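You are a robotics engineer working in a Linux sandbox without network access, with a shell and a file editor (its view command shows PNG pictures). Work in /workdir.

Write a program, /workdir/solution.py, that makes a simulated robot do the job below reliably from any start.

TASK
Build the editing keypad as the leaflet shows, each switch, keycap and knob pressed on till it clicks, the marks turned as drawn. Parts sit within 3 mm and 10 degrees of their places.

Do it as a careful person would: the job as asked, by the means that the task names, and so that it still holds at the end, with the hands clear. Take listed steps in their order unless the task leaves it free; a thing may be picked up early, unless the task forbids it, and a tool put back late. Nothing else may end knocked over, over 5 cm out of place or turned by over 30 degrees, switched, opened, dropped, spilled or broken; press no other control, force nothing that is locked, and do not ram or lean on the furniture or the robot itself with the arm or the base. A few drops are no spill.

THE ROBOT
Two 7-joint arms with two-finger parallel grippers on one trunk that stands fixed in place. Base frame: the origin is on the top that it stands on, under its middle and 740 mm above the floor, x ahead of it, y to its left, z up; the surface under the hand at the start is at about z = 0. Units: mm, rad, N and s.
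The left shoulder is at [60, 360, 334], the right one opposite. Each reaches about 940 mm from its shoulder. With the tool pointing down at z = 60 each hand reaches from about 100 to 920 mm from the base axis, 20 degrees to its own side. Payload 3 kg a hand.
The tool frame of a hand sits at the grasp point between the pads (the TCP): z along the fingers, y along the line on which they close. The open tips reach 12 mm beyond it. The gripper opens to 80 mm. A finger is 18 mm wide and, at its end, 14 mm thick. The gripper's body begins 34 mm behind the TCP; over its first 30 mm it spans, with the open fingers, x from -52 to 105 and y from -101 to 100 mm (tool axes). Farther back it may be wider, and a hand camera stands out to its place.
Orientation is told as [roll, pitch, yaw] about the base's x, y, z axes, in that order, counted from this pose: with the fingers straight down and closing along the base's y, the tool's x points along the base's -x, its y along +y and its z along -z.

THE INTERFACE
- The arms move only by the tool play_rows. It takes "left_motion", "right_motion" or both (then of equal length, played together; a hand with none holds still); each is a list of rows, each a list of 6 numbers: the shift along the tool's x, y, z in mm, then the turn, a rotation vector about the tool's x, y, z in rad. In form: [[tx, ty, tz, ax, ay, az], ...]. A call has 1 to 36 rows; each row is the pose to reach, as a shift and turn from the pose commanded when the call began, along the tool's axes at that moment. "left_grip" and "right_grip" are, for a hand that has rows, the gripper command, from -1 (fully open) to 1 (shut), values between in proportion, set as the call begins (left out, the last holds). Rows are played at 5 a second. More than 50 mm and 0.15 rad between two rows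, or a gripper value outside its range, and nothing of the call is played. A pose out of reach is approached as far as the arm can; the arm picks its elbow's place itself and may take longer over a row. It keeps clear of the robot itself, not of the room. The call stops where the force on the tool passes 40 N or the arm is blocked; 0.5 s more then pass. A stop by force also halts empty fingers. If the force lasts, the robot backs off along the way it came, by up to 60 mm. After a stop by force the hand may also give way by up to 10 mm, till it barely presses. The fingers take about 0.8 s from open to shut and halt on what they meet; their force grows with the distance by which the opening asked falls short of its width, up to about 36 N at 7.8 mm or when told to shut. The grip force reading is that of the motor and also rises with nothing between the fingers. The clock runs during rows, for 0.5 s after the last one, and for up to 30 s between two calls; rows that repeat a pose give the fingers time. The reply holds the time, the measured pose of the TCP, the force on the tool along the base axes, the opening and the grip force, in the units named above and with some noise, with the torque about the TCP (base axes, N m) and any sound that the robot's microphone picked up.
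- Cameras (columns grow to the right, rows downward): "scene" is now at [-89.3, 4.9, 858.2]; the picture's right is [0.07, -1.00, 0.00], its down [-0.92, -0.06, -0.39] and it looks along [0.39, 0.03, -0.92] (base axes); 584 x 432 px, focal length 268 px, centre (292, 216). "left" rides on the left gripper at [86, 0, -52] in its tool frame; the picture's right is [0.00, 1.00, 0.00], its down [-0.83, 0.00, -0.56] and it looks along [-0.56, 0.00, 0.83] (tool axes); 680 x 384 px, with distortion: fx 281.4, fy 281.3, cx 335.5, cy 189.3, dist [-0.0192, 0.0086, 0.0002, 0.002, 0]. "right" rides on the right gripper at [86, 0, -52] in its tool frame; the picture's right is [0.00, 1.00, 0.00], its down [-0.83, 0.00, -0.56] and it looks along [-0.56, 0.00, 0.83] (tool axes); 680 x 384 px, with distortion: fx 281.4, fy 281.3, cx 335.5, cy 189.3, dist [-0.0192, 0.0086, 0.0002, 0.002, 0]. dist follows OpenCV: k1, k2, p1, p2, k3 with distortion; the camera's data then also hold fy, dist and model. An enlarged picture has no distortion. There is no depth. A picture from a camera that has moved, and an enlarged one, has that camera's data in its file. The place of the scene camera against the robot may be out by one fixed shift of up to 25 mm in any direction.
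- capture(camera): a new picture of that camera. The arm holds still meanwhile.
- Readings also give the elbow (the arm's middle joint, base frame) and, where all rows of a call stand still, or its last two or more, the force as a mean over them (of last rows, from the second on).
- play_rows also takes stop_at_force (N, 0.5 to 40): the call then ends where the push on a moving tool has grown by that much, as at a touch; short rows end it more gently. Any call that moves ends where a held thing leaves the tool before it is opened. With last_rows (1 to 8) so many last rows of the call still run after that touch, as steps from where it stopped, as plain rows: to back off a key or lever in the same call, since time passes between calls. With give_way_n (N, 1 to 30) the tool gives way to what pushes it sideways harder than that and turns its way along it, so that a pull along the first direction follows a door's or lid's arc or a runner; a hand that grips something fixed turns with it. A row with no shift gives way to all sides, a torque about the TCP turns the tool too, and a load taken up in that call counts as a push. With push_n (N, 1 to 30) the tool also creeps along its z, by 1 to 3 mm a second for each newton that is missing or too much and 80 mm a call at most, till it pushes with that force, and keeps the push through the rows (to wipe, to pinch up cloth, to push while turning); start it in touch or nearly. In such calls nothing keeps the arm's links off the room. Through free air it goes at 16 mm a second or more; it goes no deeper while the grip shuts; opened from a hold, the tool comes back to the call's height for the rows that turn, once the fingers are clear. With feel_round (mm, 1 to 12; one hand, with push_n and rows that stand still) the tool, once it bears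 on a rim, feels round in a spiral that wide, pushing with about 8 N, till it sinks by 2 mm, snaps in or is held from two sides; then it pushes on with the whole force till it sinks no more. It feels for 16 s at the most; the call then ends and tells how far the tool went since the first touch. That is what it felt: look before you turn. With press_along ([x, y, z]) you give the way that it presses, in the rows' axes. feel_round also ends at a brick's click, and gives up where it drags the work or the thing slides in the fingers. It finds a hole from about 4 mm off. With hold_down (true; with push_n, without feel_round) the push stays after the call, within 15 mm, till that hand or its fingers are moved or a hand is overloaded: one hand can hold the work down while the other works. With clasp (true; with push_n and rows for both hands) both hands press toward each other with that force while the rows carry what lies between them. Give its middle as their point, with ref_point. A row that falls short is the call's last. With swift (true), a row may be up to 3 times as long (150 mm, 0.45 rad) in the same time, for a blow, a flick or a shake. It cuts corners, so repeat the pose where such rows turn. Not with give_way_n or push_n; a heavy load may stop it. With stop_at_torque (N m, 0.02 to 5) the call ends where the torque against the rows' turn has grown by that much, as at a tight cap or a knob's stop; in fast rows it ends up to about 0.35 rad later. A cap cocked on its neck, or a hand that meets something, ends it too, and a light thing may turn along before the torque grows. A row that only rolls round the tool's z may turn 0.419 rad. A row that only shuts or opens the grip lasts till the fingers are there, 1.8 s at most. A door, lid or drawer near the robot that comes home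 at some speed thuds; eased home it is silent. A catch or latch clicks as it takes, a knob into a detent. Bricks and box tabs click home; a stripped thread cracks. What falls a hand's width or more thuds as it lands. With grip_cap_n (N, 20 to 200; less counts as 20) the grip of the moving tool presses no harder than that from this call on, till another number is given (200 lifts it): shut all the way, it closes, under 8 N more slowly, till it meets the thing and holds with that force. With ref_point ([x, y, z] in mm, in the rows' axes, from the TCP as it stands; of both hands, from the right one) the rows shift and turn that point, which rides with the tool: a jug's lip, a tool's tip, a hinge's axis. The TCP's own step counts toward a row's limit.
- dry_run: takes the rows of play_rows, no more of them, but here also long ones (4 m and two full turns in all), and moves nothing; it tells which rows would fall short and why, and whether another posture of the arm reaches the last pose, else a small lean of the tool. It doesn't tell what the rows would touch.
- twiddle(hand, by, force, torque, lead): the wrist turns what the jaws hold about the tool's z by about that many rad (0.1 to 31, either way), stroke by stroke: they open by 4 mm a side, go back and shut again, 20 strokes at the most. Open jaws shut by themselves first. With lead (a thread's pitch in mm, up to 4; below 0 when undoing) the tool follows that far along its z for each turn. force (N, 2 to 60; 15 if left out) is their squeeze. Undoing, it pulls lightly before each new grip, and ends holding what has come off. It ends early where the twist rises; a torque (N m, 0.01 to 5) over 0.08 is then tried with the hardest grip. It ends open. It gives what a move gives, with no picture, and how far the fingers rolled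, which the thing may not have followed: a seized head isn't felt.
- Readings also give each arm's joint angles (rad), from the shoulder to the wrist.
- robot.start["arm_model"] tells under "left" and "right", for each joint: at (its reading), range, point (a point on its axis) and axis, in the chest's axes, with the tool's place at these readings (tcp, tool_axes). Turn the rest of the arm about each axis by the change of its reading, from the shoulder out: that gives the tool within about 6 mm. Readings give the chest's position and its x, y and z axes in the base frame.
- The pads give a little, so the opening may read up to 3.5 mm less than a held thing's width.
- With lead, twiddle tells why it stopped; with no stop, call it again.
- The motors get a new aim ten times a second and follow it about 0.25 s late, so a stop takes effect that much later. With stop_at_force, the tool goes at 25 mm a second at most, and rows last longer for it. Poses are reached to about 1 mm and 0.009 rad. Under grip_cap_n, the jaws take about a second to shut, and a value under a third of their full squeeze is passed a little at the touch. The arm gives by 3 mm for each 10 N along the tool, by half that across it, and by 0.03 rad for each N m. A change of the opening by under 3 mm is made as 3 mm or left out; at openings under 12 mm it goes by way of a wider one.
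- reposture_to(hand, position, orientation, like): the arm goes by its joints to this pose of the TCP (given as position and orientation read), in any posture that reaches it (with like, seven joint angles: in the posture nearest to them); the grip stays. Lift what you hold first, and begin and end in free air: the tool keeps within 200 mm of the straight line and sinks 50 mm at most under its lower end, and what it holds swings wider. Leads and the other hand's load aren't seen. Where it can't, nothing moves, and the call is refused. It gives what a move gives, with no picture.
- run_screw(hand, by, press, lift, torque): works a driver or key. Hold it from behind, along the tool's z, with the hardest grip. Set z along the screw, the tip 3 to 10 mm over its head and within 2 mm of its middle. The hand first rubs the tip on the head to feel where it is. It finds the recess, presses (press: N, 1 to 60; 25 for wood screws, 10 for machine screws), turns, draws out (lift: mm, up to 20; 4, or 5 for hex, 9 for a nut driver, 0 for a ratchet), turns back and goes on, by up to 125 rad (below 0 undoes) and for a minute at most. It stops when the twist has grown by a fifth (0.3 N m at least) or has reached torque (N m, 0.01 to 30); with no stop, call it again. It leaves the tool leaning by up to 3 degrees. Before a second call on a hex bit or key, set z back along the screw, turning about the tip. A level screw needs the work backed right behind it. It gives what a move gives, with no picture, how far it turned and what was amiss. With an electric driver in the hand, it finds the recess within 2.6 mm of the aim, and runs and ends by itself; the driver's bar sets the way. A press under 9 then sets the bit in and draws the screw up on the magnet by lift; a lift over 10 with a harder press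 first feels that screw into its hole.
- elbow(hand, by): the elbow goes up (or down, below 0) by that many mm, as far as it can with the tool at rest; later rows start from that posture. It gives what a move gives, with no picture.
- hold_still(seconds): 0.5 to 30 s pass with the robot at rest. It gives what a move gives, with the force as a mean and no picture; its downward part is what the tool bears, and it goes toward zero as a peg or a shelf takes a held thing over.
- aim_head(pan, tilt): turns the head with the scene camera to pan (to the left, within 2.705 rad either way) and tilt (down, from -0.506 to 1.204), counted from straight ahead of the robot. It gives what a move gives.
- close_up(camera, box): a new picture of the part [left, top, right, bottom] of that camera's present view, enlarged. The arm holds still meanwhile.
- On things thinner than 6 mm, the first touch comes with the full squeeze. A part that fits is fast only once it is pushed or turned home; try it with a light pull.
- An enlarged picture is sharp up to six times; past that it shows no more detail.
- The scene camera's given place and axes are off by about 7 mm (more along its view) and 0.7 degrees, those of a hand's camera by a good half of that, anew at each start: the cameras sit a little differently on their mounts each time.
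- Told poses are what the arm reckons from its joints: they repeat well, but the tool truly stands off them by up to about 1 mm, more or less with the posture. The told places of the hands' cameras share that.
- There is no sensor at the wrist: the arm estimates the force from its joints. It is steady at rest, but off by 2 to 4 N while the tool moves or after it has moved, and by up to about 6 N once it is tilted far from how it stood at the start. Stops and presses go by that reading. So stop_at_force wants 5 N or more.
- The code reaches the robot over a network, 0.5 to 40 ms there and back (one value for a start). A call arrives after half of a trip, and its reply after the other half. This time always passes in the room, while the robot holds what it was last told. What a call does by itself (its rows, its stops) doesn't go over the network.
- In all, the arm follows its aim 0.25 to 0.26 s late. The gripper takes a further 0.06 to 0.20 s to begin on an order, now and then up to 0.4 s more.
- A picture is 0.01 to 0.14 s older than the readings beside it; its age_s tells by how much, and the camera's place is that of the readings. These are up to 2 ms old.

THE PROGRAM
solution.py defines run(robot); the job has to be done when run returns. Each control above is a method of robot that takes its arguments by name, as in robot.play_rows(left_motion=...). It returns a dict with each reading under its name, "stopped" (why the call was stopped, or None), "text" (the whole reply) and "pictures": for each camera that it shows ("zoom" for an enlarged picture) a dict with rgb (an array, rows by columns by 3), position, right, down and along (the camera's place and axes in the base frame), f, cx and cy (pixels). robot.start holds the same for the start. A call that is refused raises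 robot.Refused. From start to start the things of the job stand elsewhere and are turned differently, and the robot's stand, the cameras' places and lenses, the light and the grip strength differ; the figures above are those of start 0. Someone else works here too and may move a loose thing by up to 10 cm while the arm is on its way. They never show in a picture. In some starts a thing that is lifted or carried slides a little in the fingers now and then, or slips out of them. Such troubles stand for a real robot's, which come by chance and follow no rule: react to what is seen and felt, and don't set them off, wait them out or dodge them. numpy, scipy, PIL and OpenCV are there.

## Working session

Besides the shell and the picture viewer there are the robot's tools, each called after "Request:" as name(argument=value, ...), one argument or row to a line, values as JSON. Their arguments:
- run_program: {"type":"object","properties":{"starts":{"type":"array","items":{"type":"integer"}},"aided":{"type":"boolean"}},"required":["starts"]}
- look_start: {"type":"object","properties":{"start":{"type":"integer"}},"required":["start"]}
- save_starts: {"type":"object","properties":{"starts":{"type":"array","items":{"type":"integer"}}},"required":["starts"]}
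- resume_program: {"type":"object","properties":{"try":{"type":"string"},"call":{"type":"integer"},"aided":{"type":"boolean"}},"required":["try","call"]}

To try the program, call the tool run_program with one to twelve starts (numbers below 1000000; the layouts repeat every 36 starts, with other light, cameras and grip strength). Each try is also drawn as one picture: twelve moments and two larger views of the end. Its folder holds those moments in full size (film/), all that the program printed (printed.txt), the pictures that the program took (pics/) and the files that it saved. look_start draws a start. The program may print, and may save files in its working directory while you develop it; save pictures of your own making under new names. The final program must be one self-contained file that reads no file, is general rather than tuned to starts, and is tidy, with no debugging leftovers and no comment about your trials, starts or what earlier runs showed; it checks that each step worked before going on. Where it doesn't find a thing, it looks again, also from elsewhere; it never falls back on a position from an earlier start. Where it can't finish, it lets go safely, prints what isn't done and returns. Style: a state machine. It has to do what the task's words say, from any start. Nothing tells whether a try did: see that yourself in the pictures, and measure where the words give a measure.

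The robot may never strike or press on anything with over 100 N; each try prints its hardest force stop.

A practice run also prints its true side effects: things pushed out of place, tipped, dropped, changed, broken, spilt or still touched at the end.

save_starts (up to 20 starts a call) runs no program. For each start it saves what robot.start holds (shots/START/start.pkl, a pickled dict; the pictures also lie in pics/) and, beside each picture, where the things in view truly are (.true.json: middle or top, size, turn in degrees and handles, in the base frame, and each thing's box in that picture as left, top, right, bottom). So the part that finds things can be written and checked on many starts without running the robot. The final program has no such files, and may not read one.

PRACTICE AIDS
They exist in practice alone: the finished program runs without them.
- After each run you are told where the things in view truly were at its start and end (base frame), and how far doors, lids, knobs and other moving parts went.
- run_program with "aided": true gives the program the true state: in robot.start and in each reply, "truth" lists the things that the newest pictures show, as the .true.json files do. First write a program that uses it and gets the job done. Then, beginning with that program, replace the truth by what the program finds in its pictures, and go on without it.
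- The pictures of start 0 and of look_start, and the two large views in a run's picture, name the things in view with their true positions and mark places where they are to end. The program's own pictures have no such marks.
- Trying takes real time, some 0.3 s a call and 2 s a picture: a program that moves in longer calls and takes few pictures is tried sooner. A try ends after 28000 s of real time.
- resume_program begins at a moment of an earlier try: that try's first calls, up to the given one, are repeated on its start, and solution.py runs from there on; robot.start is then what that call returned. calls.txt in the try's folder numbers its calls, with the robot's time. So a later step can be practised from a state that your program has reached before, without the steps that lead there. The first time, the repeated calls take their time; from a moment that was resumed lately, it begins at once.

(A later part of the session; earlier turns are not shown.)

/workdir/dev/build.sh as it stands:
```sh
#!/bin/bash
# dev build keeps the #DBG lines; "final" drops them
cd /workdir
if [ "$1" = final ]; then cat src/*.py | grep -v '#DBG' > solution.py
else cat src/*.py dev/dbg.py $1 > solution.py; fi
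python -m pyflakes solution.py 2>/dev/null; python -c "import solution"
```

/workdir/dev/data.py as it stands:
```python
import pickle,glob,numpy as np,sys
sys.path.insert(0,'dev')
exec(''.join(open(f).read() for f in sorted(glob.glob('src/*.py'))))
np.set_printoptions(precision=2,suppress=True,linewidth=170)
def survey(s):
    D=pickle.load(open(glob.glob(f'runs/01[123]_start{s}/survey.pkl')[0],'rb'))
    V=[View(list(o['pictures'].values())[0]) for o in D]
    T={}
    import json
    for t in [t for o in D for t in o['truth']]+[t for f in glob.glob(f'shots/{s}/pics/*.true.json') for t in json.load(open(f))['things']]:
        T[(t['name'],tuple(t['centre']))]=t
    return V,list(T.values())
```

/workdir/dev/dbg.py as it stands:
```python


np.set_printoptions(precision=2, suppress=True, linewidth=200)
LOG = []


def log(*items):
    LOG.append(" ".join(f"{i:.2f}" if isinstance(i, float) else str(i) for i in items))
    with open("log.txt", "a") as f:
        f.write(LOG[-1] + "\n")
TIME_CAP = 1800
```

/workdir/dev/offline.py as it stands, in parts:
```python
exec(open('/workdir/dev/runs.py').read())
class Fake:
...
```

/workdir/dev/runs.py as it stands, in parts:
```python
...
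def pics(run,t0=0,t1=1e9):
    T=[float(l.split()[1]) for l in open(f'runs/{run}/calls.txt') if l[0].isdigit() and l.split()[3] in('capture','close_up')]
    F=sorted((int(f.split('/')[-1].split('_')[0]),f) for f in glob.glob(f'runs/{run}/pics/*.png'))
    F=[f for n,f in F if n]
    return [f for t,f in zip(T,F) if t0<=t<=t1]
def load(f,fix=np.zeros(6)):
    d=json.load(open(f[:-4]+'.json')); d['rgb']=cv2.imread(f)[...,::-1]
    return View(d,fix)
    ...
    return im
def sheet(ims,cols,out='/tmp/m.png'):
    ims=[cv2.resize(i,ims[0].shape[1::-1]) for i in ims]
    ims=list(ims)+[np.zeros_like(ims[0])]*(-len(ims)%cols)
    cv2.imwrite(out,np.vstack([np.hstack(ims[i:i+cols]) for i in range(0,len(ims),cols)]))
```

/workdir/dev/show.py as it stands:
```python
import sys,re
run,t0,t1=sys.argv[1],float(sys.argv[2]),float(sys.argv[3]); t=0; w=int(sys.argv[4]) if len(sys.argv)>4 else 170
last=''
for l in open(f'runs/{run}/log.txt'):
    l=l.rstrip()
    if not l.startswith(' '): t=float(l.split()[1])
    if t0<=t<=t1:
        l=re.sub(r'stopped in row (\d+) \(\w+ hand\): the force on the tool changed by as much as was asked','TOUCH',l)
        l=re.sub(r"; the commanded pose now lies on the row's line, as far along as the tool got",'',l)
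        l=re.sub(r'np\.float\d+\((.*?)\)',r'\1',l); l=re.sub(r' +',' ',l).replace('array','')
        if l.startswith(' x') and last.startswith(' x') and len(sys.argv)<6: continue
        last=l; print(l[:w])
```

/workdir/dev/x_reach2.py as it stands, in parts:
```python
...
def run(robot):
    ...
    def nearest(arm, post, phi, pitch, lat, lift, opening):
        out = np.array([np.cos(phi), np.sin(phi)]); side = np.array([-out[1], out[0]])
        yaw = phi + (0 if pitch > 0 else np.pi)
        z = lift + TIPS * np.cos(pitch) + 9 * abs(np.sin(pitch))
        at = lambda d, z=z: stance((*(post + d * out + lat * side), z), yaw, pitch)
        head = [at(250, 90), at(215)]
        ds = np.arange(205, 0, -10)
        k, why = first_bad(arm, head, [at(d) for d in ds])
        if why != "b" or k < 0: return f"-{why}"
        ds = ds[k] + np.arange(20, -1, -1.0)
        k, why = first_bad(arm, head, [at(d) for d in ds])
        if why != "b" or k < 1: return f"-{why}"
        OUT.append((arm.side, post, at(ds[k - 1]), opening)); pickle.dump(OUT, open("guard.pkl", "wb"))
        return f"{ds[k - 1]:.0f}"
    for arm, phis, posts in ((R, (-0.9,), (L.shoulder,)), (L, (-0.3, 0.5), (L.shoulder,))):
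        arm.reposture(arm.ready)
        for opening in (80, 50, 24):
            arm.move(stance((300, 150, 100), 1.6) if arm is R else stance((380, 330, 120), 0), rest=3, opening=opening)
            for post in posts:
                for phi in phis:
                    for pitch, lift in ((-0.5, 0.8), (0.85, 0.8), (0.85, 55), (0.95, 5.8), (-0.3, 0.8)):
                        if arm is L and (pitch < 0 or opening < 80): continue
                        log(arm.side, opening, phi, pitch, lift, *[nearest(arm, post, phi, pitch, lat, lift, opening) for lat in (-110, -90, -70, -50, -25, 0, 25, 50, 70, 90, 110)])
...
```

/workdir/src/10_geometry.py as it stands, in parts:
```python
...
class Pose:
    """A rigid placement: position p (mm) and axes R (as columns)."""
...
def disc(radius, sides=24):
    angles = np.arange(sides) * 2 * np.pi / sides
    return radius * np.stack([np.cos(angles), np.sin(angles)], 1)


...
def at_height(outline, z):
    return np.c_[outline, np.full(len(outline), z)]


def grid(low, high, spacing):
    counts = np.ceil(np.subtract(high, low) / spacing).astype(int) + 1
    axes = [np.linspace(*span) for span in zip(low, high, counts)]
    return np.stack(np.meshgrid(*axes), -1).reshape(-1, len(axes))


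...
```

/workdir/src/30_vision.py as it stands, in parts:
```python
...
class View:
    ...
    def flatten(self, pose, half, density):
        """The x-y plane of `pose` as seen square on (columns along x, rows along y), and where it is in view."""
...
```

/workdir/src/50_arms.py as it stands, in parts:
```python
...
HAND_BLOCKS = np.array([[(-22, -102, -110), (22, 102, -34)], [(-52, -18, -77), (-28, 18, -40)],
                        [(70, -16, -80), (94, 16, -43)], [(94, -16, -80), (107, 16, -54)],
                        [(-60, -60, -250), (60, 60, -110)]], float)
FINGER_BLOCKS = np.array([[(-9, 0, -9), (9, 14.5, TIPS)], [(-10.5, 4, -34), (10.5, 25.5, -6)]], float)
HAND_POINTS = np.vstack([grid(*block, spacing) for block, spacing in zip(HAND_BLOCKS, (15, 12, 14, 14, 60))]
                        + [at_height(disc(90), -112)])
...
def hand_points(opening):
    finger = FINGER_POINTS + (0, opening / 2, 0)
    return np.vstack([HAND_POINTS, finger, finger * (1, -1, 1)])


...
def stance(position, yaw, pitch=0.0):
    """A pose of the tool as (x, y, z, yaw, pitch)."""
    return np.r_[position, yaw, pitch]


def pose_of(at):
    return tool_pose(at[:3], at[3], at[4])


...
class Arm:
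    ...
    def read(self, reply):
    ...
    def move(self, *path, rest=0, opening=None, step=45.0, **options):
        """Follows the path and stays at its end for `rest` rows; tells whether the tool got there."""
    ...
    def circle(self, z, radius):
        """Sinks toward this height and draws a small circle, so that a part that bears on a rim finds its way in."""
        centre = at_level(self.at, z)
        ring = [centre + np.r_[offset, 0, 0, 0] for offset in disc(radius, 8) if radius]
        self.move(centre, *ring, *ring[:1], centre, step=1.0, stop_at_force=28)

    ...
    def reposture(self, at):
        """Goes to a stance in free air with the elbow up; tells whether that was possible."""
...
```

```bash
cd /workdir; cat > /tmp/a.py <<'E'
exec(open('/workdir/dev/runs.py').read())
D=pickle.load(open('runs/030_start36/guard.pkl','rb'))
im=np.full((800,1500,3),255,np.uint8)
groups=[(grid(*b,4),c) for b,c in zip(HAND_BLOCKS[:4],((0,0,255),(0,160,0),(255,0,0),(255,0,0)))]
for side,post,at,op in D:
    P=pose_of(at); col=0 if side=='right' else 1 if np.arctan2(*(at[:2]-post)[::-1])<-5 else 1+(abs(at[3]-0.5)<.01)
    fs=[(np.vstack([(grid(*b,3)+(0,op/2,0))*(1,s,1) for s in(1,-1)]),c) for b,c in zip(FINGER_BLOCKS,((0,0,0),(200,0,200)))]
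    for pts,c in groups+fs+[(at_height(disc(90,72),-112),(0,200,200))]:
        q=P(pts); r=np.linalg.norm(q[:,:2]-post,axis=1); k=r.argmin()
        if r[k]<135: cv2.circle(im,(int(col*500+(r[k]-55)*6),int(790-q[k,2]*4)),3,c,-1)
for col in range(3):
    for r in range(60,135,10): cv2.line(im,(col*500+(r-55)*6,0),(col*500+(r-55)*6,800),(200,200,200)); cv2.putText(im,str(r),(col*500+(r-55)*6-10,12),0,.4,(0,0,0))
for z in range(0,200,20): cv2.putText(im,str(z),(0,790-4*z),0,.4,(0,0,0))
cv2.imwrite('/tmp/m.png',im)
E
python /tmp/a.py
```

```text
(no output)
```

View /tmp/m.png

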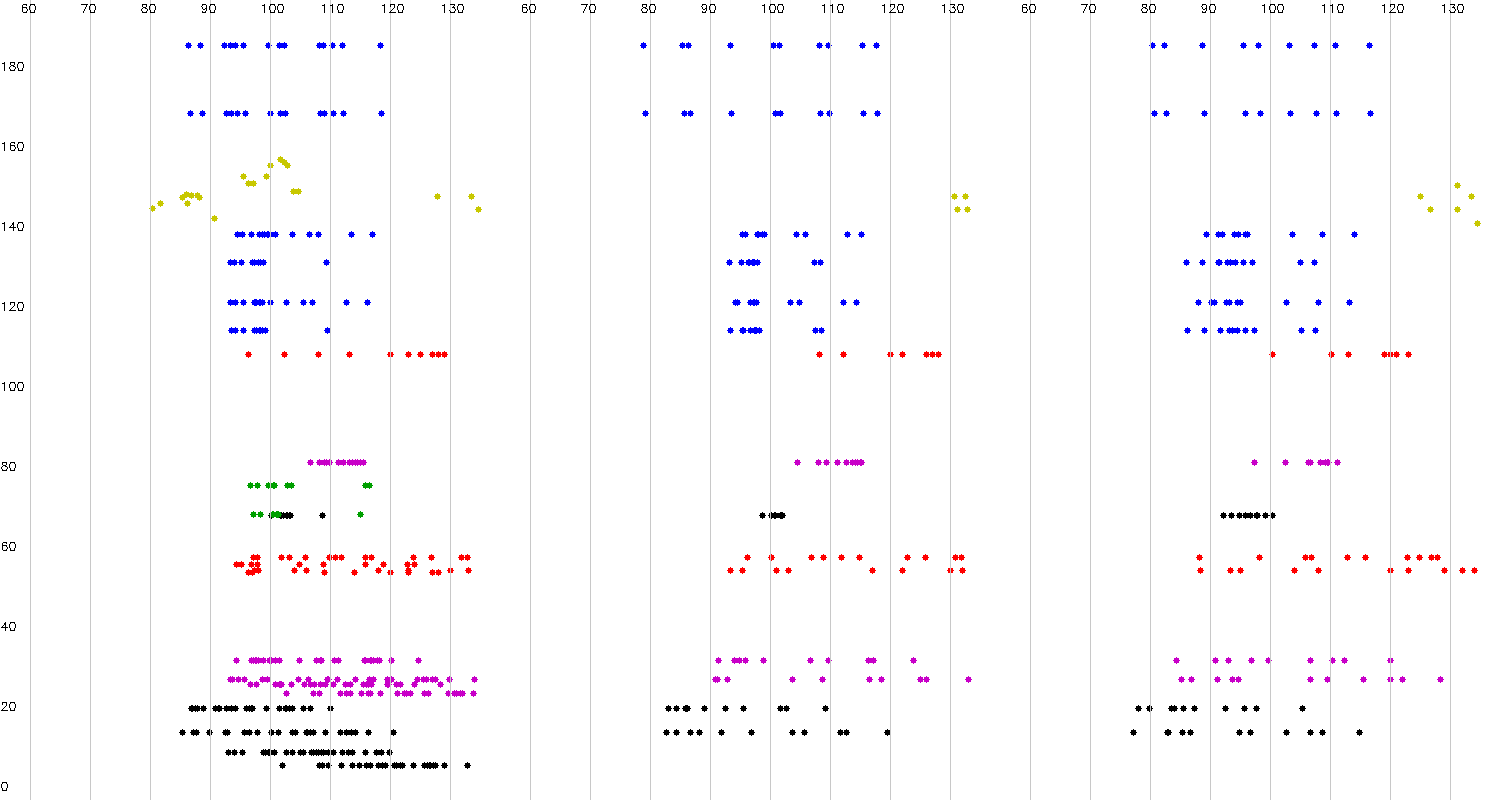

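```bash
cd /workdir; python - <<'E'
s=open('dev/x_reach2.py').read()
s=s[:s.index('    for arm, phis, posts in')]+'''    M = np.zeros(2)
    for arm, cases in ((L, ((L.shoulder, -1.6), (L.shoulder, -1.1), (L.shoulder, 1.2), (M, 0.0), (M, 0.7))), (R, ((R.shoulder, 0.3), (R.shoulder, 1.3), (M, 0.0), (M, 0.7), (M, -0.7)))):
        arm.reposture(arm.ready)
        for post, phi in cases:
            arm.reposture(arm.ready)
            arm.move(stance((*post + 330 * np.array([np.cos(0.5 * phi), np.sin(0.5 * phi)]), 120), 0.5 * phi), rest=3, opening=80)
            for pitch, lift in ((0.85, 0.8), (0.85, 20), (0.85, 55), (0.95, 5.8)) + (((-0.3, 0.8), (-0.01, 0.8), (-0.01, 55)) if post is M else ()):
                log(arm.side, post, phi, pitch, lift, *[nearest(arm, post, phi, pitch, lat, lift, 80) for lat in (-90, -60, -30, 0, 30, 60, 90)])
        arm.reposture(arm.ready); arm.reposture(arm.park)
'''
s=s.replace("np.arange(205, 0, -10)","np.arange(205, 10, -10)").replace("head = [at(250, 90), at(215)]","head = [at(230, 90), at(215)]")
open('dev/x_reach3.py','w').write(s)
E
dev/build.sh dev/x_reach3.py
```

```text
(no output)
```

Request:
run_program(
  starts=[39],
)

```text
start 39: the program ran to its end; ended at 73 s after 669 calls; force stops 0; side effects: none; picture: runs/031_start39/film.png
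truly, at the start (base frame, mm): keypad case middle [292.0, 54.0, 19.0], turned 170.0 degrees; key switch middle [435.0, 91.0, 8.0], turned -71.0 degrees; black keycap middle [218.0, -160.0, 5.0], turned 53.0 degrees; purple keycap middle [487.0, -157.0, 5.0], turned -159.0 degrees; red keycap middle [278.0, -188.0, 5.0], turned -120.0 degrees; pink keycap middle [393.0, 214.0, 5.0], turned 117.0 degrees; key switch middle [482.0, 411.0, 8.0], turned 59.0 degrees; orange keycap middle [270.0, -134.0, 5.0], turned 8.0 degrees; knurled knob middle [363.0, 307.0, 9.0], turned -112.0 degrees; knurled knob middle [358.0, -129.0, 9.0], turned 57.0 degrees; leaflet middle [583.0, 157.0, 133.0], turned -87.0 degrees
truly, at the end (base frame, mm): keypad case middle [292.0, 54.0, 19.0], turned 170.0 degrees; key switch middle [435.0, 91.0, 8.0], turned -71.0 degrees; purple keycap middle [487.0, -157.0, 5.0], turned -159.0 degrees; pink keycap middle [393.0, 214.0, 5.0], turned 117.0 degrees; key switch middle [482.0, 411.0, 8.0], turned 59.0 degrees; knurled knob middle [363.0, 307.0, 9.0], turned -112.0 degrees; knurled knob middle [358.0, -129.0, 9.0], turned 57.0 degrees
```

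```bash
cd /workdir; cat runs/031_start39/log.txt | cut -c1-150 | tr -s ' ' | grep -vE "(-[joblfr?]+[a-z]* ?){7}$"
```

```text
left [ 60. 360.] -1.60 0.85 0.80 -b -b -b -b 126 117 94
left [ 60. 360.] -1.60 0.85 20 -b -b -b -b 126 117 111
left [ 60. 360.] -1.60 0.85 55 -b -b -b -b -free 116 111
left [ 60. 360.] -1.60 0.95 5.80 -b -b -b -b -free 107 94
left [ 60. 360.] -1.10 0.85 0.80 -b -free 127 129 127 117 93
left [ 60. 360.] -1.10 0.85 20 -b 117 127 129 127 117 111
left [ 60. 360.] -1.10 0.85 55 110 117 117 109 117 118 111
left [ 60. 360.] -1.10 0.95 5.80 -b 104 116 118 117 106 95
left [ 60. 360.] 1.20 0.85 0.80 -free 108 116 117 113 98 78
left [ 60. 360.] 1.20 0.85 20 101 108 116 116 113 104 94
left [ 60. 360.] 1.20 0.85 55 101 105 103 100 106 105 95
left [ 60. 360.] 1.20 0.95 5.80 86 97 -free 106 102 88 80
left [0. 0.] 0.00 0.85 0.80 40 50 46 39 48 50 38
left [0. 0.] 0.00 0.85 20 54 66 -free 50 66 66 52
left [0. 0.] 0.00 0.85 55 -free 46 44 28 -free -free -free
left [0. 0.] 0.00 0.95 5.80 42 55 54 39 55 55 39
left [0. 0.] 0.00 -0.30 0.80 49 -b -free -b -free -b 48
left [0. 0.] 0.00 -0.01 0.80 66 -b 81 -b 80 -j 67
left [0. 0.] 0.00 -0.01 55 36 -b 62 -b 59 -j -j
left [0. 0.] 0.70 0.85 0.80 42 52 -free 40 -b -j -j
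left [0. 0.] 0.70 0.85 20 -free 66 65 -j -b -j -j
left [0. 0.] 0.70 0.85 55 -free 46 43 30 -j -j -j
left [0. 0.] 0.70 0.95 5.80 -free -free -free 39 -free -j -j
left [0. 0.] 0.70 -0.30 0.80 49 57 -free -j -j -j -j
left [0. 0.] 0.70 -0.01 55 -free 42 -free -j -j -j -j
right [ 60. -360.] 0.30 0.85 0.80 90 112 -free 128 127 117 93
right [ 60. -360.] 0.30 0.85 20 108 116 -free 128 127 117 111
right [ 60. -360.] 0.30 0.85 55 108 116 116 110 116 117 111
right [ 60. -360.] 0.30 0.95 5.80 92 102 115 117 116 107 -free
right [ 60. -360.] 1.30 0.85 0.80 93 117 127 128 126 -b -b
right [ 60. -360.] 1.30 0.85 20 111 117 127 128 126 -b -b
right [ 60. -360.] 1.30 0.85 55 111 117 117 110 117 -b -b
right [ 60. -360.] 1.30 0.95 5.80 95 106 117 118 116 -b -b
right [0. 0.] 0.00 0.85 0.80 40 52 51 39 51 52 40
right [0. 0.] 0.00 0.85 20 54 67 66 50 66 67 53
right [0. 0.] 0.00 0.85 55 -free 46 45 26 45 46 -free
right [0. 0.] 0.00 0.95 5.80 44 57 56 40 57 57 43
right [0. 0.] 0.00 -0.30 0.80 49 57 -b -free -free -free -b
right [0. 0.] 0.00 -0.01 0.80 65 65 -j 83 79 66 -b
right [0. 0.] 0.00 -0.01 55 -j 41 -b -free 59 41 -b
right [0. 0.] 0.70 0.85 0.80 40 51 48 40 -b -b -b
right [0. 0.] 0.70 0.85 20 53 67 66 50 -b -b -b
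right [0. 0.] 0.70 0.85 55 -free 46 45 30 -b -b -b
right [0. 0.] 0.70 0.95 5.80 42 56 55 38 -b -o -b
right [0. 0.] -0.70 0.85 0.80 -j -j -j 40 50 51 40
right [0. 0.] -0.70 0.85 20 -j -j -j 50 66 67 53
right [0. 0.] -0.70 0.85 55 -j -j -j 32 -free 46 -free
right [0. 0.] -0.70 0.95 5.80 -j -j -free 39 56 56 42
right [0. 0.] -0.70 -0.30 0.80 -j -j -j -j 65 57 49
right [0. 0.] -0.70 -0.01 0.80 -j -j -j -j 156 67 67
right [0. 0.] -0.70 -0.01 55 -j -j -j -j -free -free 42
```

```bash
cd /workdir; cat > /tmp/a.py <<'E'
exec(open('/workdir/dev/runs.py').read())
D=[d for r in('030_start36','031_start39') for d in pickle.load(open(f'runs/{r}/guard.pkl','rb')) if d[1].any()]
P=[pose_of(at)(hand_points(op))-np.r_[post,0] for s,post,at,op in D]
nd=len(at_height(disc(90),-112)); nh=len(HAND_POINTS)
def gaps(x,P=P,detail=False):
    out=[]
    for p in P:
        p=np.vstack([p[:nh-nd],p[nh:]])
        # capsule along x through (cx,cy,cz), and upright cylinder
        q=p-x[:3]; q[:,0]=np.where(q[:,0]>0,q[:,0],np.minimum(0,q[:,0]+x[4])); a=np.linalg.norm(q,axis=1)-x[3]
        b=np.hypot(np.linalg.norm(p[:,:2]-x[6:8],axis=1),np.maximum(0,x[8]-p[:,2]))-x[5]
        out.append(min(a.min(),b.min()))
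    return np.array(out)
from scipy.optimize import minimize
x=np.array([0,0,70,100,50,80,0,0,170.])
r=least_squares(gaps,x,loss='soft_l1',x_scale=5,diff_step=None); print(r.x); g=gaps(r.x); print(np.percentile(g,[0,5,25,50,75,95,100]),len(g))
def prof(x,P=P):
    out=[]
    for p,d in zip(P,D):
        p=np.vstack([p[:nh-nd],p[nh:]])
        out.append((np.linalg.norm(p[:,:2]-x[:2],axis=1)-np.interp(p[:,2],(10,35,70,130,180),x[2:])).min())
    return np.array(out)
r=least_squares(prof,[0,0,84,95,101,97,86],loss='soft_l1'); print(r.x); g=prof(r.x); print(np.percentile(g,[0,5,25,50,75,95,100]))
for d,e in zip(D,g):
    if abs(e)>3.5: print(d[0],d[1][1],np.degrees(np.arctan2(*(d[2][:2]-d[1])[::-1])).round(),d[2][2:],d[3],round(e,1))
E
python /tmp/a.py
```

```text
[   2.19   -1.67   86.56   99.98 -179.25   78.31    1.42    0.1   170.  ]
[-9.78 -5.62 -1.95 -0.08  1.88  7.84 15.12] 308
[ 6.08 -4.01 76.06 85.78 94.23 90.16 68.59]
[-5.68 -3.71 -1.2  -0.12  1.72  8.55 16.78]
right 360.0 -0.0 [20.39 -0.9   0.95] 80 4.4
right 360.0 -91.0 [15.4   2.24 -0.3 ] 80 -3.8
right 360.0 -12.0 [15.4   2.24 -0.3 ] 80 -5.5
right 360.0 -7.0 [20.39 -0.9   0.95] 50 3.8
right 360.0 -91.0 [15.4   2.24 -0.3 ] 50 -3.8
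right 360.0 -12.0 [15.4   2.24 -0.3 ] 50 -5.5
right 360.0 -91.0 [15.4   2.24 -0.3 ] 24 -3.8
right 360.0 -12.0 [15.4   2.24 -0.3 ] 24 -5.5
left 360.0 36.0 [15.81 -0.3   0.85] 80 -3.9
left 360.0 84.0 [15.81  0.5   0.85] 80 -4.7
left 360.0 66.0 [20.39  0.5   0.95] 80 -3.7
left 360.0 85.0 [20.39  0.5   0.95] 80 -5.7
left 360.0 -78.0 [35.01 -1.6   0.85] 80 4.3
left 360.0 -53.0 [35.01 -1.6   0.85] 80 11.2
left 360.0 -90.0 [35.01 -1.1   0.85] 80 5.5
left 360.0 -76.0 [35.01 -1.1   0.85] 80 4.2
left 360.0 -63.0 [35.01 -1.1   0.85] 80 4.5
left 360.0 -24.0 [35.01 -1.1   0.85] 80 9.7
left 360.0 84.0 [15.81  1.2   0.85] 80 -3.8
left 360.0 100.0 [15.81  1.2   0.85] 80 -4.7
left 360.0 27.0 [35.01  1.2   0.85] 80 6.5
left 360.0 113.0 [35.01  1.2   0.85] 80 5.6
left 360.0 37.0 [20.39  1.2   0.95] 80 -3.7
left 360.0 85.0 [20.39  1.2   0.95] 80 -4.3
left 360.0 103.0 [20.39  1.2   0.95] 80 -4.9
right -360.0 -11.0 [15.81  0.3   0.85] 80 -4.6
right -360.0 30.0 [15.81  0.3   0.85] 80 3.5
right -360.0 44.0 [15.81  0.3   0.85] 80 5.2
right -360.0 61.0 [15.81  0.3   0.85] 80 6.1
right -360.0 -23.0 [35.01  0.3   0.85] 80 7.8
right -360.0 17.0 [35.01  0.3   0.85] 80 5.2
right -360.0 30.0 [35.01  0.3   0.85] 80 6.3
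right -360.0 44.0 [35.01  0.3   0.85] 80 8.0
right -360.0 56.0 [35.01  0.3   0.85] 80 14.7
right -360.0 44.0 [70.01  0.3   0.85] 80 3.8
right -360.0 56.0 [70.01  0.3   0.85] 80 6.0
right -360.0 -13.0 [20.39  0.3   0.95] 80 -4.1
right -360.0 46.0 [20.39  0.3   0.95] 80 5.7
right -360.0 47.0 [15.81  1.3   0.85] 80 5.7
right -360.0 61.0 [15.81  1.3   0.85] 80 8.6
right -360.0 74.0 [15.81  1.3   0.85] 80 9.3
right -360.0 88.0 [15.81  1.3   0.85] 80 9.5
right -360.0 35.0 [35.01  1.3   0.85] 80 16.8
right -360.0 47.0 [35.01  1.3   0.85] 80 8.4
right -360.0 61.0 [35.01  1.3   0.85] 80 11.3
right -360.0 74.0 [35.01  1.3   0.85] 80 12.1
right -360.0 88.0 [35.01  1.3   0.85] 80 12.3
right -360.0 35.0 [70.01  1.3   0.85] 80 8.1
right -360.0 47.0 [70.01  1.3   0.85] 80 10.0
right -360.0 60.0 [70.01  1.3   0.85] 80 11.4
right -360.0 74.0 [70.01  1.3   0.85] 80 8.5
right -360.0 89.0 [70.01  1.3   0.85] 80 10.1
right -360.0 31.0 [20.39  1.3   0.95] 80 6.6
right -360.0 45.0 [20.39  1.3   0.95] 80 5.3
right -360.0 60.0 [20.39  1.3   0.95] 80 9.1
right -360.0 74.0 [20.39  1.3   0.95] 80 9.8
right -360.0 89.0 [20.39  1.3   0.95] 80 10.0
```

```bash
cd /workdir; cat > /tmp/a.py <<'E'
exec(open('/workdir/dev/runs.py').read())
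D=[d for r in('030_start36','031_start39') for d in pickle.load(open(f'runs/{r}/guard.pkl','rb')) if d[1].any()]
nd=len(at_height(disc(90),-112)); nh=len(HAND_POINTS)
P=[]
for s,post,at,op in D:
    p=(pose_of(at)(hand_points(op))-np.r_[post,0])*(1,np.sign(post[1]),1); P.append(np.vstack([p[:nh-nd],p[nh:]]))
Z=(10,20,27,33,50,70,115,135,170,190)
def prof(x,det=False):
    out=[]
    for p in P:
        g=np.linalg.norm(p[:,:2]-x[:2],axis=1)-np.interp(p[:,2],Z,x[2:]); k=g.argmin()
        out.append((g[k],p[k,2],k>=nh-nd) if det else g[k])
    return np.array(out)
r=least_squares(lambda x:np.r_[prof(x),0.1*np.diff(x[2:])],[5,-5,78,82,88,95,95,95,90,90,80,80],loss='soft_l1'); print(r.x); g=prof(r.x,True); print(np.percentile(g[:,0],[0,5,25,50,75,95,100]))
for z in sorted(set(g[:,1].round())):
    e=g[g[:,1].round()==z]; print(z,len(e),'finger' if e[0,2] else 'body',e[:,0].min().round(1),np.median(e[:,0]).round(1),e[:,0].max().round(1),' R',np.interp(z,Z,r.x[2:]).round(1))
E
python /tmp/a.py
```

```text
[ 6.65 -5.94 41.32 36.83 24.61 95.33 19.74 96.71 88.81 89.47 -8.   -7.99]
[-5.42 -3.76 -0.64  0.07  0.65  1.85 12.57]
32.0 19 finger -2.6 -0.3 12.6  R 83.5
33.0 6 finger -1.7 -0.2 1.1  R 95.3
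34.0 21 finger -1.5 0.1 3.1  R 90.9
69.0 15 body -2.0 -0.3 -0.3  R 92.9
71.0 66 finger -0.9 0.5 2.1  R 96.5
76.0 27 body -5.4 -3.8 2.3  R 95.7
78.0 6 body -2.3 -1.1 0.2  R 95.3
79.0 9 body -0.2 2.6 3.4  R 95.1
109.0 1 body -2.4 -2.4 -2.4  R 89.9
122.0 51 body -1.6 0.2 1.8  R 89.0
132.0 64 body -1.7 -0.1 1.3  R 89.4
134.0 17 body -0.6 0.2 1.5  R 89.4
138.0 6 body -0.8 -0.3 0.3  R 81.1
```

```bash
cd /workdir; python dev/brief.py runs/029_start84 odd | cut -c1-220 | tail -n +12 | head -14; echo; python dev/brief.py runs/029_start76 odd | cut -c1-300 | tail -6; echo; python dev/show.py 029_start87 390 425 190 | grep -v "^ case\|^ x" | head -24
```

```text
770 l swit(222,453,0.6)>Non z0.1 w14.5
854 l swit(205,325,0.8)>Non z1.9 w14.5
925 l case(187,53)>Non <slide> z-0.4 w49.6 <ASTRAY>
954 x12 l yell(260,-11)>Non z0.2 w17.2
1004 l case(187,38)>Non <slide> z0.3 w49.6
1023 x4 l case(199,36)>Non <slide> z0.1 w49.6 <ASTRAY>
1072 x6 l case(209,36)>Non <slide> z0.0 w49.6
1118 x4 l case(219,38)>Non <slide> z-0.4 w49.6 <ASTRAY>
1166 x6 l case(228,41)>Non <slide> z0.2 w49.6
1212 x4 l case(237,45)>Non <slide> z-0.1 w49.6
1260 x4 l case(245,50)>Non <slide> z-0.2 w49.6 <ASTRAY>
1308 x6 l case(252,57)>Non <slide> z0.2 w49.6
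1356 x4 l case(259,64)>Non <slide> z-0.3 w49.6
1404 x4 l case(264,73)>Non <slide> z0.2 w49.6

1562 x3 l case(379,82)>Non <slide> z-0.4 w5.7
1607 x3 l case(390,82)>Non <slide> z0.1 w5.9
1652 x3 l case(400,84)>Non <slide> z1.1 w5.9
1700 x3 l case(410,86)>Non <slide> z0.2 w5.9
1744 x3 l case(410,71)>Non <slide> z-0.1 w5.9
1786 x3 l case(411,56)>Non <slide> z0.3 w5.9 end 1828.40

approach 406.50
 seen [0.49 1.64 0. ] 0.98
take 415.60
 creep [-0.02 0.03 -0.48] [ 0.14 0.06 -0.17]
 gripped 0.62 14.60
carry 422.30
```

```bash
cd /workdir; python dev/show.py 029_start84 854 926 200 all | grep -v "^ case\|agreed" | cut -c1-200 | head -40; grep "parts" runs/029_start84/log.txt | head -2 | cut -c1-600
```

```text
approach 865.40
 seen [4.22 3.13 0. ] 1.00
take 869.60
 creep [-0.13 0.15 0.39] [-0.03 0. -0.43]
 gripped 1.89 14.50
carry 875.90
set_down 881.00
 creep [0.15 0.15 0.29] [ 0.13 0.17 -0.21]
 . left 885.70 TOUCH None [299.2 25.7 17.4] [-2. -0.5 2.2] 14.50
 set down [300.12 29.87 7.57] [('switch', ([300.08, 29.28, 0. ]))]
choose 888.10
 JOB right switch [300.08 29.28 15.8 1.34 0. ] -> switch 8 [183.65 144.66 39.39 1.36 0. ] 1
approach 899.50
 seen [-0.3 -0.24 -0. ] 0.99
take 902.20
 creep [ 0.42 -0.13 0.2 ] [-0.12 0.29 0.19]
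 gripped 0.20 14.50
carry 907.00
aim 910.50
 held [-0.15 -0.46 -0.09] [-0.07 0.04 -0.21] 1.00 0.92 [-0.29 -0.46 15.91]
 creep [-0.08 -0.27 0.03] [ 0.11 -0.11 -0.13]
press 913.70
 . right 915.70 TOUCH None [183.2 144.4 36.3] [1.6 0.4 0.7] 14.50
 touch 3.07 False 2.60
push_home 917.80
 . right 922.80 TOUCH snap [183.1 144.8 46.9] [ 1. -1.1 3.9] 0.00
 home 0.09 True [ 1. -1.1 3.9]
check 924.70
 after [-0.08 -0.36 0. ] -0.02 0.85
choose 924.70
 JOB left case [187.16 52.98 41.5 -1.77 0. ] -> None [187.16 37.98 41.5 -1.77 0. ] 1
    parts [('purpl', 189, -163), ('pink ', 40, -119), ('black', 208, -59), ('orang', 8, 87), ('switc', 207, 325), ('red k', 260, -131), ('white', 399, -143), ('blue ', 272, 111), ('green', 275, -67), ('switc', 328, 85), ('knob', 352, 187), ('yello', 260, 155), ('switc', 325, 306), ('knob', 299, 231), ('switc', 358, 391), ('switc', 276, 365), ('switc', 260, 233)] ['switch', 'switch', 'switch']
```

```bash
cd /workdir; python dev/show.py 029_start87 422 479 210 | grep -v "^ case\|agreed" | head -24; grep -n "knob" runs/029_start76/log.txt | cut -c1-260 | sed -n 1,6p;  python dev/show.py 029_start76 1562 1563 200 all | head -5
```

```text
carry 422.30
set_down 428.50
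 creep [ 1.96 0.52 20.62] [-0.74 -0.06 -0.19]
 ASTRAY [-28.92 -6.13 -50.29 -0.02 0. -0.01] [-0.36 0.1 0.64 2.92 -1.3 -0.39 0.27] {'stopped': None, "right joints allow a turn about the tool's z of": [1.047, -3.84], 'stops so far': 2}
 . right 441.40 None thud [ 311.1 -117.7 132. ] [ 0.1 -1.1 3.2] 28.60
 set down [ 312.27 -109.36 64.62] []
choose 441.40
search 441.40
 x right [330. 0. 200. 0. 0.] 1 row 2, 3, 4 (row 2: joint 6, 7 at its end (1 is at the shoulder); short by 33.0 mm and 0.332 rad; another posture of the arm reaches the last pose)
 suspects [(1.0, 312, -109, 64)]
 odd 0.24921116
 odd 0.18472536
 x right [ 312.27 -109.36 149.62 2.68 0.15] 1 row 5, 6 (row 5: joint 7 at its end (1 is at the shoulder); short by 1.0 mm and 1.379 rad; another posture of the arm reaches the last pose)
 odd 0.1609895
 examined [ 312.27 -109.36 64.62] [ 294.27 -130.36 70.62] [('switch', ([ 285.99, -136.74, 79.42]), 70.3, 120, 0.25)]
 suspects [(0.34, 320, -113, 8), (0.1, 264, -81, 8), (0.08, 452, -173, 8), (0.06, 336, -37, 8), (0.05, 436, -153, 8), (0.05, 300, -97, 8)]
 odd 0.30855078
 odd 0.20311731
 x right [ 320.27 -113.36 93. 2.66 0.15] 1 row 5, 6 (row 5: joint 7 at its end (1 is at the shoulder); short by 0.0 mm and 1.292 rad; another posture of the arm reaches the last pose)
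 odd 0.37844673
 examined [ 320.27 -113.36 8. ] [ 314.27 -110.36 -1. ] [('switch', ([ 313.46, -112.06, 8.41]), 0.1, 78, 0.87)]
choose 478.60
 JOB right switch [ 298.81 -112.28 16.61 1.29 -0.5 ] -> None [ 351.96 -163.22 15.51 1.31 0.85] 1
23:    parts [('white', 157, -19), ('switc', 189, 203), ('switc', 160, 297), ('red k', 323, 46), ('purpl', 267, 42), ('black', 371, -103), ('orang', 368, -27), ('switc', 371, 320), ('switc', 359, 356), ('switc', 314, 350), ('switc', 356, 426), ('switc', 388, 4
639:  JOB left knob [501.9  -59.86  16.5   -1.57   0.  ] -> knob 1 [324.77  92.23  54.81  -1.84   0.  ] 1
```

```bash
cd /workdir; grep "JOB.*switch \[" runs/028_start12/log.txt | grep "None" | cut -c1-120; python dev/show.py 029_start84 926 1005 200 all | grep "^ x\|JOB" | cut -c1-200 | head -12; python dev/show.py 029_start76 1516 1563 230 all | grep "^ x" | head -4; ls runs/029_start84
```

```text
  JOB left switch [258.91 237.68  18.13   0.16   0.35] -> None [249.3  -11.88  18.13  -1.93   0.35] 1
  JOB right switch [297.31 297.89  15.51   0.43  -0.3 ] -> None [ 325.9  -164.02   15.51   -0.43    0.85] 1
  JOB right switch [ 336.61 -153.49   16.35   -1.29   -0.5 ] -> None [ 327.47 -163.24   15.51   -0.43    0.85] 1
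  JOB right switch [252.16 -46.85  16.31  -0.66  -0.5 ] -> None [ 327.55 -163.48   15.51   -0.43    0.85] 1
  JOB right switch [249.2   82.77  15.8    2.71   0.  ] -> None [278.33 -13.64  15.8    1.14   0.  ] 1
  JOB right switch [210.41 315.55  18.58   3.34  -0.5 ] -> None [278.34 -13.64  18.58   1.14  -0.5 ] 1
  JOB right switch [354.39 380.34  18.58   0.45  -0.5 ] -> None [277.1  -16.37  18.58   1.14  -0.5 ] 1
  JOB left switch [190.97 402.81  18.31  -0.5    0.85] -> None [277.5  -15.45  18.31  -2.     0.85] 1
  JOB left switch [ 83.   491.73  18.31   0.7    0.85] -> None [275.85 -19.1   18.31  -2.     0.85] 6
  JOB left switch [ 56.98 498.34  18.31   1.     0.85] -> None [277.49 -15.45  18.31  -2.     0.85] 6
  JOB left switch [224.08 457.97  18.7    1.11   0.6 ] -> None [278.34 -13.64  18.7   -2.     0.6 ] 6
 x left [330. 0. 200. 0. 0.] 1 row 3, 4, 5, 6, 7 (row 3: joint 5, 6 at its end (1 is at the shoulder); short by 28.0 mm and 0.593 rad; another posture of the arm reaches the last po
 x left [330. 0. 200. 0. 0.] 3 row 1, 2, 3, 4, 5, 6, 7, 8, 9, 10 (row 1: joint 5, 6 at its end (1 is at the shoulder); short by 30.0 mm and 0.0 rad; another posture of the arm reach
 x left [330. 0. 200. 0. 0.] 6 row 1, 2, 3, 4, 5, 6, 7, 8, 9, 10, 11 (row 1: joint 5, 6 at its end (1 is at the shoulder); short by 5.0 mm and 0.017 rad; another posture of the arm
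 x left [253.47 92.66 200. 2.31 0. ] 1 row 1, 2 (row 1: joint 5, 6 at its end (1 is at the shoulder); short by 54.0 mm and 0.017 rad; another posture of the arm reaches the last pose)
 x left [253.47 92.66 200. 2.31 0. ] 3 row 1, 2, 3, 4, 5 (row 1: joint 5, 6 at its end (1 is at the shoulder); short by 30.0 mm and 0.0 rad; another posture of the arm reaches the last pose
 x left [253.47 92.66 200. 2.31 0. ] 6 row 1, 2, 3, 4, 5, 6, 7 (row 1: joint 5, 6 at its end (1 is at the shoulder); short by 5.0 mm and 0.017 rad; another posture of the arm reaches the la
 x left [260.5 -10.93 13.3 2.78 0. ] 1 row 5, 6 (row 5: the arm would meet the robot's body; short by 5.0 mm and 0.942 rad; another posture of the arm reaches the last pose)
 x left [260.5 -10.93 13.3 2.78 0. ] 3 row 6, 7, 8 (row 6: the arm would meet the robot's body; short by 0.0 mm and 0.873 rad; another posture of the arm reaches the last pose)
 x left [260.5 -10.93 13.3 2.78 0. ] 6 row 9, 10, 11 (row 9: the arm would meet the robot's body; short by 1.0 mm and 0.89 rad; another posture of the arm reaches the last pose)
 x left [ 340. -160. 13.3 2.95 0. ] 1 row 8, 9 (row 8: the arm would meet the robot's body; short by 8.0 mm and 1.309 rad; another posture of the arm reaches the last pose)
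 x left [ 340. -160. 13.3 2.95 0. ] 3 row 9, 10, 11, 12 (row 9: the arm would meet the robot's body; short by 0.0 mm and 0.942 rad; another posture of the arm reaches the last pose)
 x left [ 340. -160. 13.3 2.95 0. ] 6 row 12, 13, 14, 15 (row 12: joint 7 at its end (1 is at the shoulder); short by 0.0 mm and 1.047 rad; another posture of the arm reaches the last pose
 x left [330. 0. 200. 0. 0.] 1 row 5, 6 (row 5: joint 2, 7 at its end (1 is at the shoulder); short by 5.0 mm and 0.803 rad; another posture of the arm reaches the last pose)
 x left [330. 0. 200. 0. 0.] 3 row 7, 8, 9 (row 7: joint 2, 7 at its end (1 is at the shoulder); short by 1.0 mm and 0.803 rad; another posture of the arm reaches the last pose)
 x left [330. 0. 200. 0. 0.] 6 row 9, 10, 11 (row 9: joint 2, 7 at its end (1 is at the shoulder); short by 0.0 mm and 0.768 rad; another posture of the arm reaches the last pose)
 x left [330. 0. 200. 0. 0.] 1 row 5, 6 (row 5: joint 2, 7 at its end (1 is at the shoulder); short by 5.0 mm and 0.82 rad; another posture of the arm reaches the last pose)
calls.txt
film
film.png
log.txt
pics
printed.txt
solution.py
```

```bash
cd /workdir; cat > /tmp/a.py <<'E'
exec(open('/workdir/dev/runs.py').read())
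def sides(view):
    image,seen=view.flatten(Pose((220,100,0)),(330,800),0.25)
    logs=cv2.GaussianBlur(np.log(image+20),(0,0),1.0)
    tint=logs-0.7*logs.mean(2,keepdims=True)
    step=np.minimum(np.linalg.norm(tint[4:]-tint[:-4],axis=2),0.15)*seen[4:]*seen[:-4]
    p=step.mean(1); ys=(np.arange(len(p))+2)*4-700
    return ys,p,image*seen[...,None]
ims=[]
for d in sorted(glob.glob('runs/029_*')+glob.glob('runs/027_*'),key=lambda d:int(d.split('start')[1])%36):
    run=d[5:]; s=int(run.split('start')[1])%36
    v=load([f for f in pics(run,0,12) if 'scene' in f][0]); ys,p,im=sides(v)
    l=ys[ys>600][p[ys>600].argmax()]; r=ys[ys<-380][p[ys<-380].argmax()]
    print(s,l,r,l-r,p[ys>600].max().round(3),np.median(p[ys>600]).round(3),end=' | ')
    ims.append(im[::-1,:,::-1].astype(np.uint8))
sheet(ims[:20],10)
E
python /tmp/a.py
```

```text
1 672 -660 1332 0.09 0.034 | 2 660 -444 1104 0.059 0.036 | 3 728 -488 1216 0.061 0.037 | 4 800 -416 1216 0.056 0.04 | 4 824 -412 1236 0.076 0.04 | 5 720 -636 1356 0.091 0.041 | 7 832 -412 1244 0.07 0.031 | 9 732 -504 1236 0.092 0.032 | 9 712 -512 1224 0.091 0.039 | 10 720 -520 1240 0.086 0.035 | 10 708 -504 1212 0.098 0.038 | 12 660 -488 1148 0.065 0.036 | 12 788 -464 1252 0.095 0.035 | 13 656 -480 1136 0.056 0.029 | 13 708 -480 1188 0.058 0.036 | 15 756 -556 1312 0.094 0.037 | 16 716 -520 1236 0.097 0.036 | 17 700 -528 1228 0.099 0.04 | 18 728 -436 1164 0.06 0.038 | 19 720 -428 1148 0.07 0.03 | 
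```

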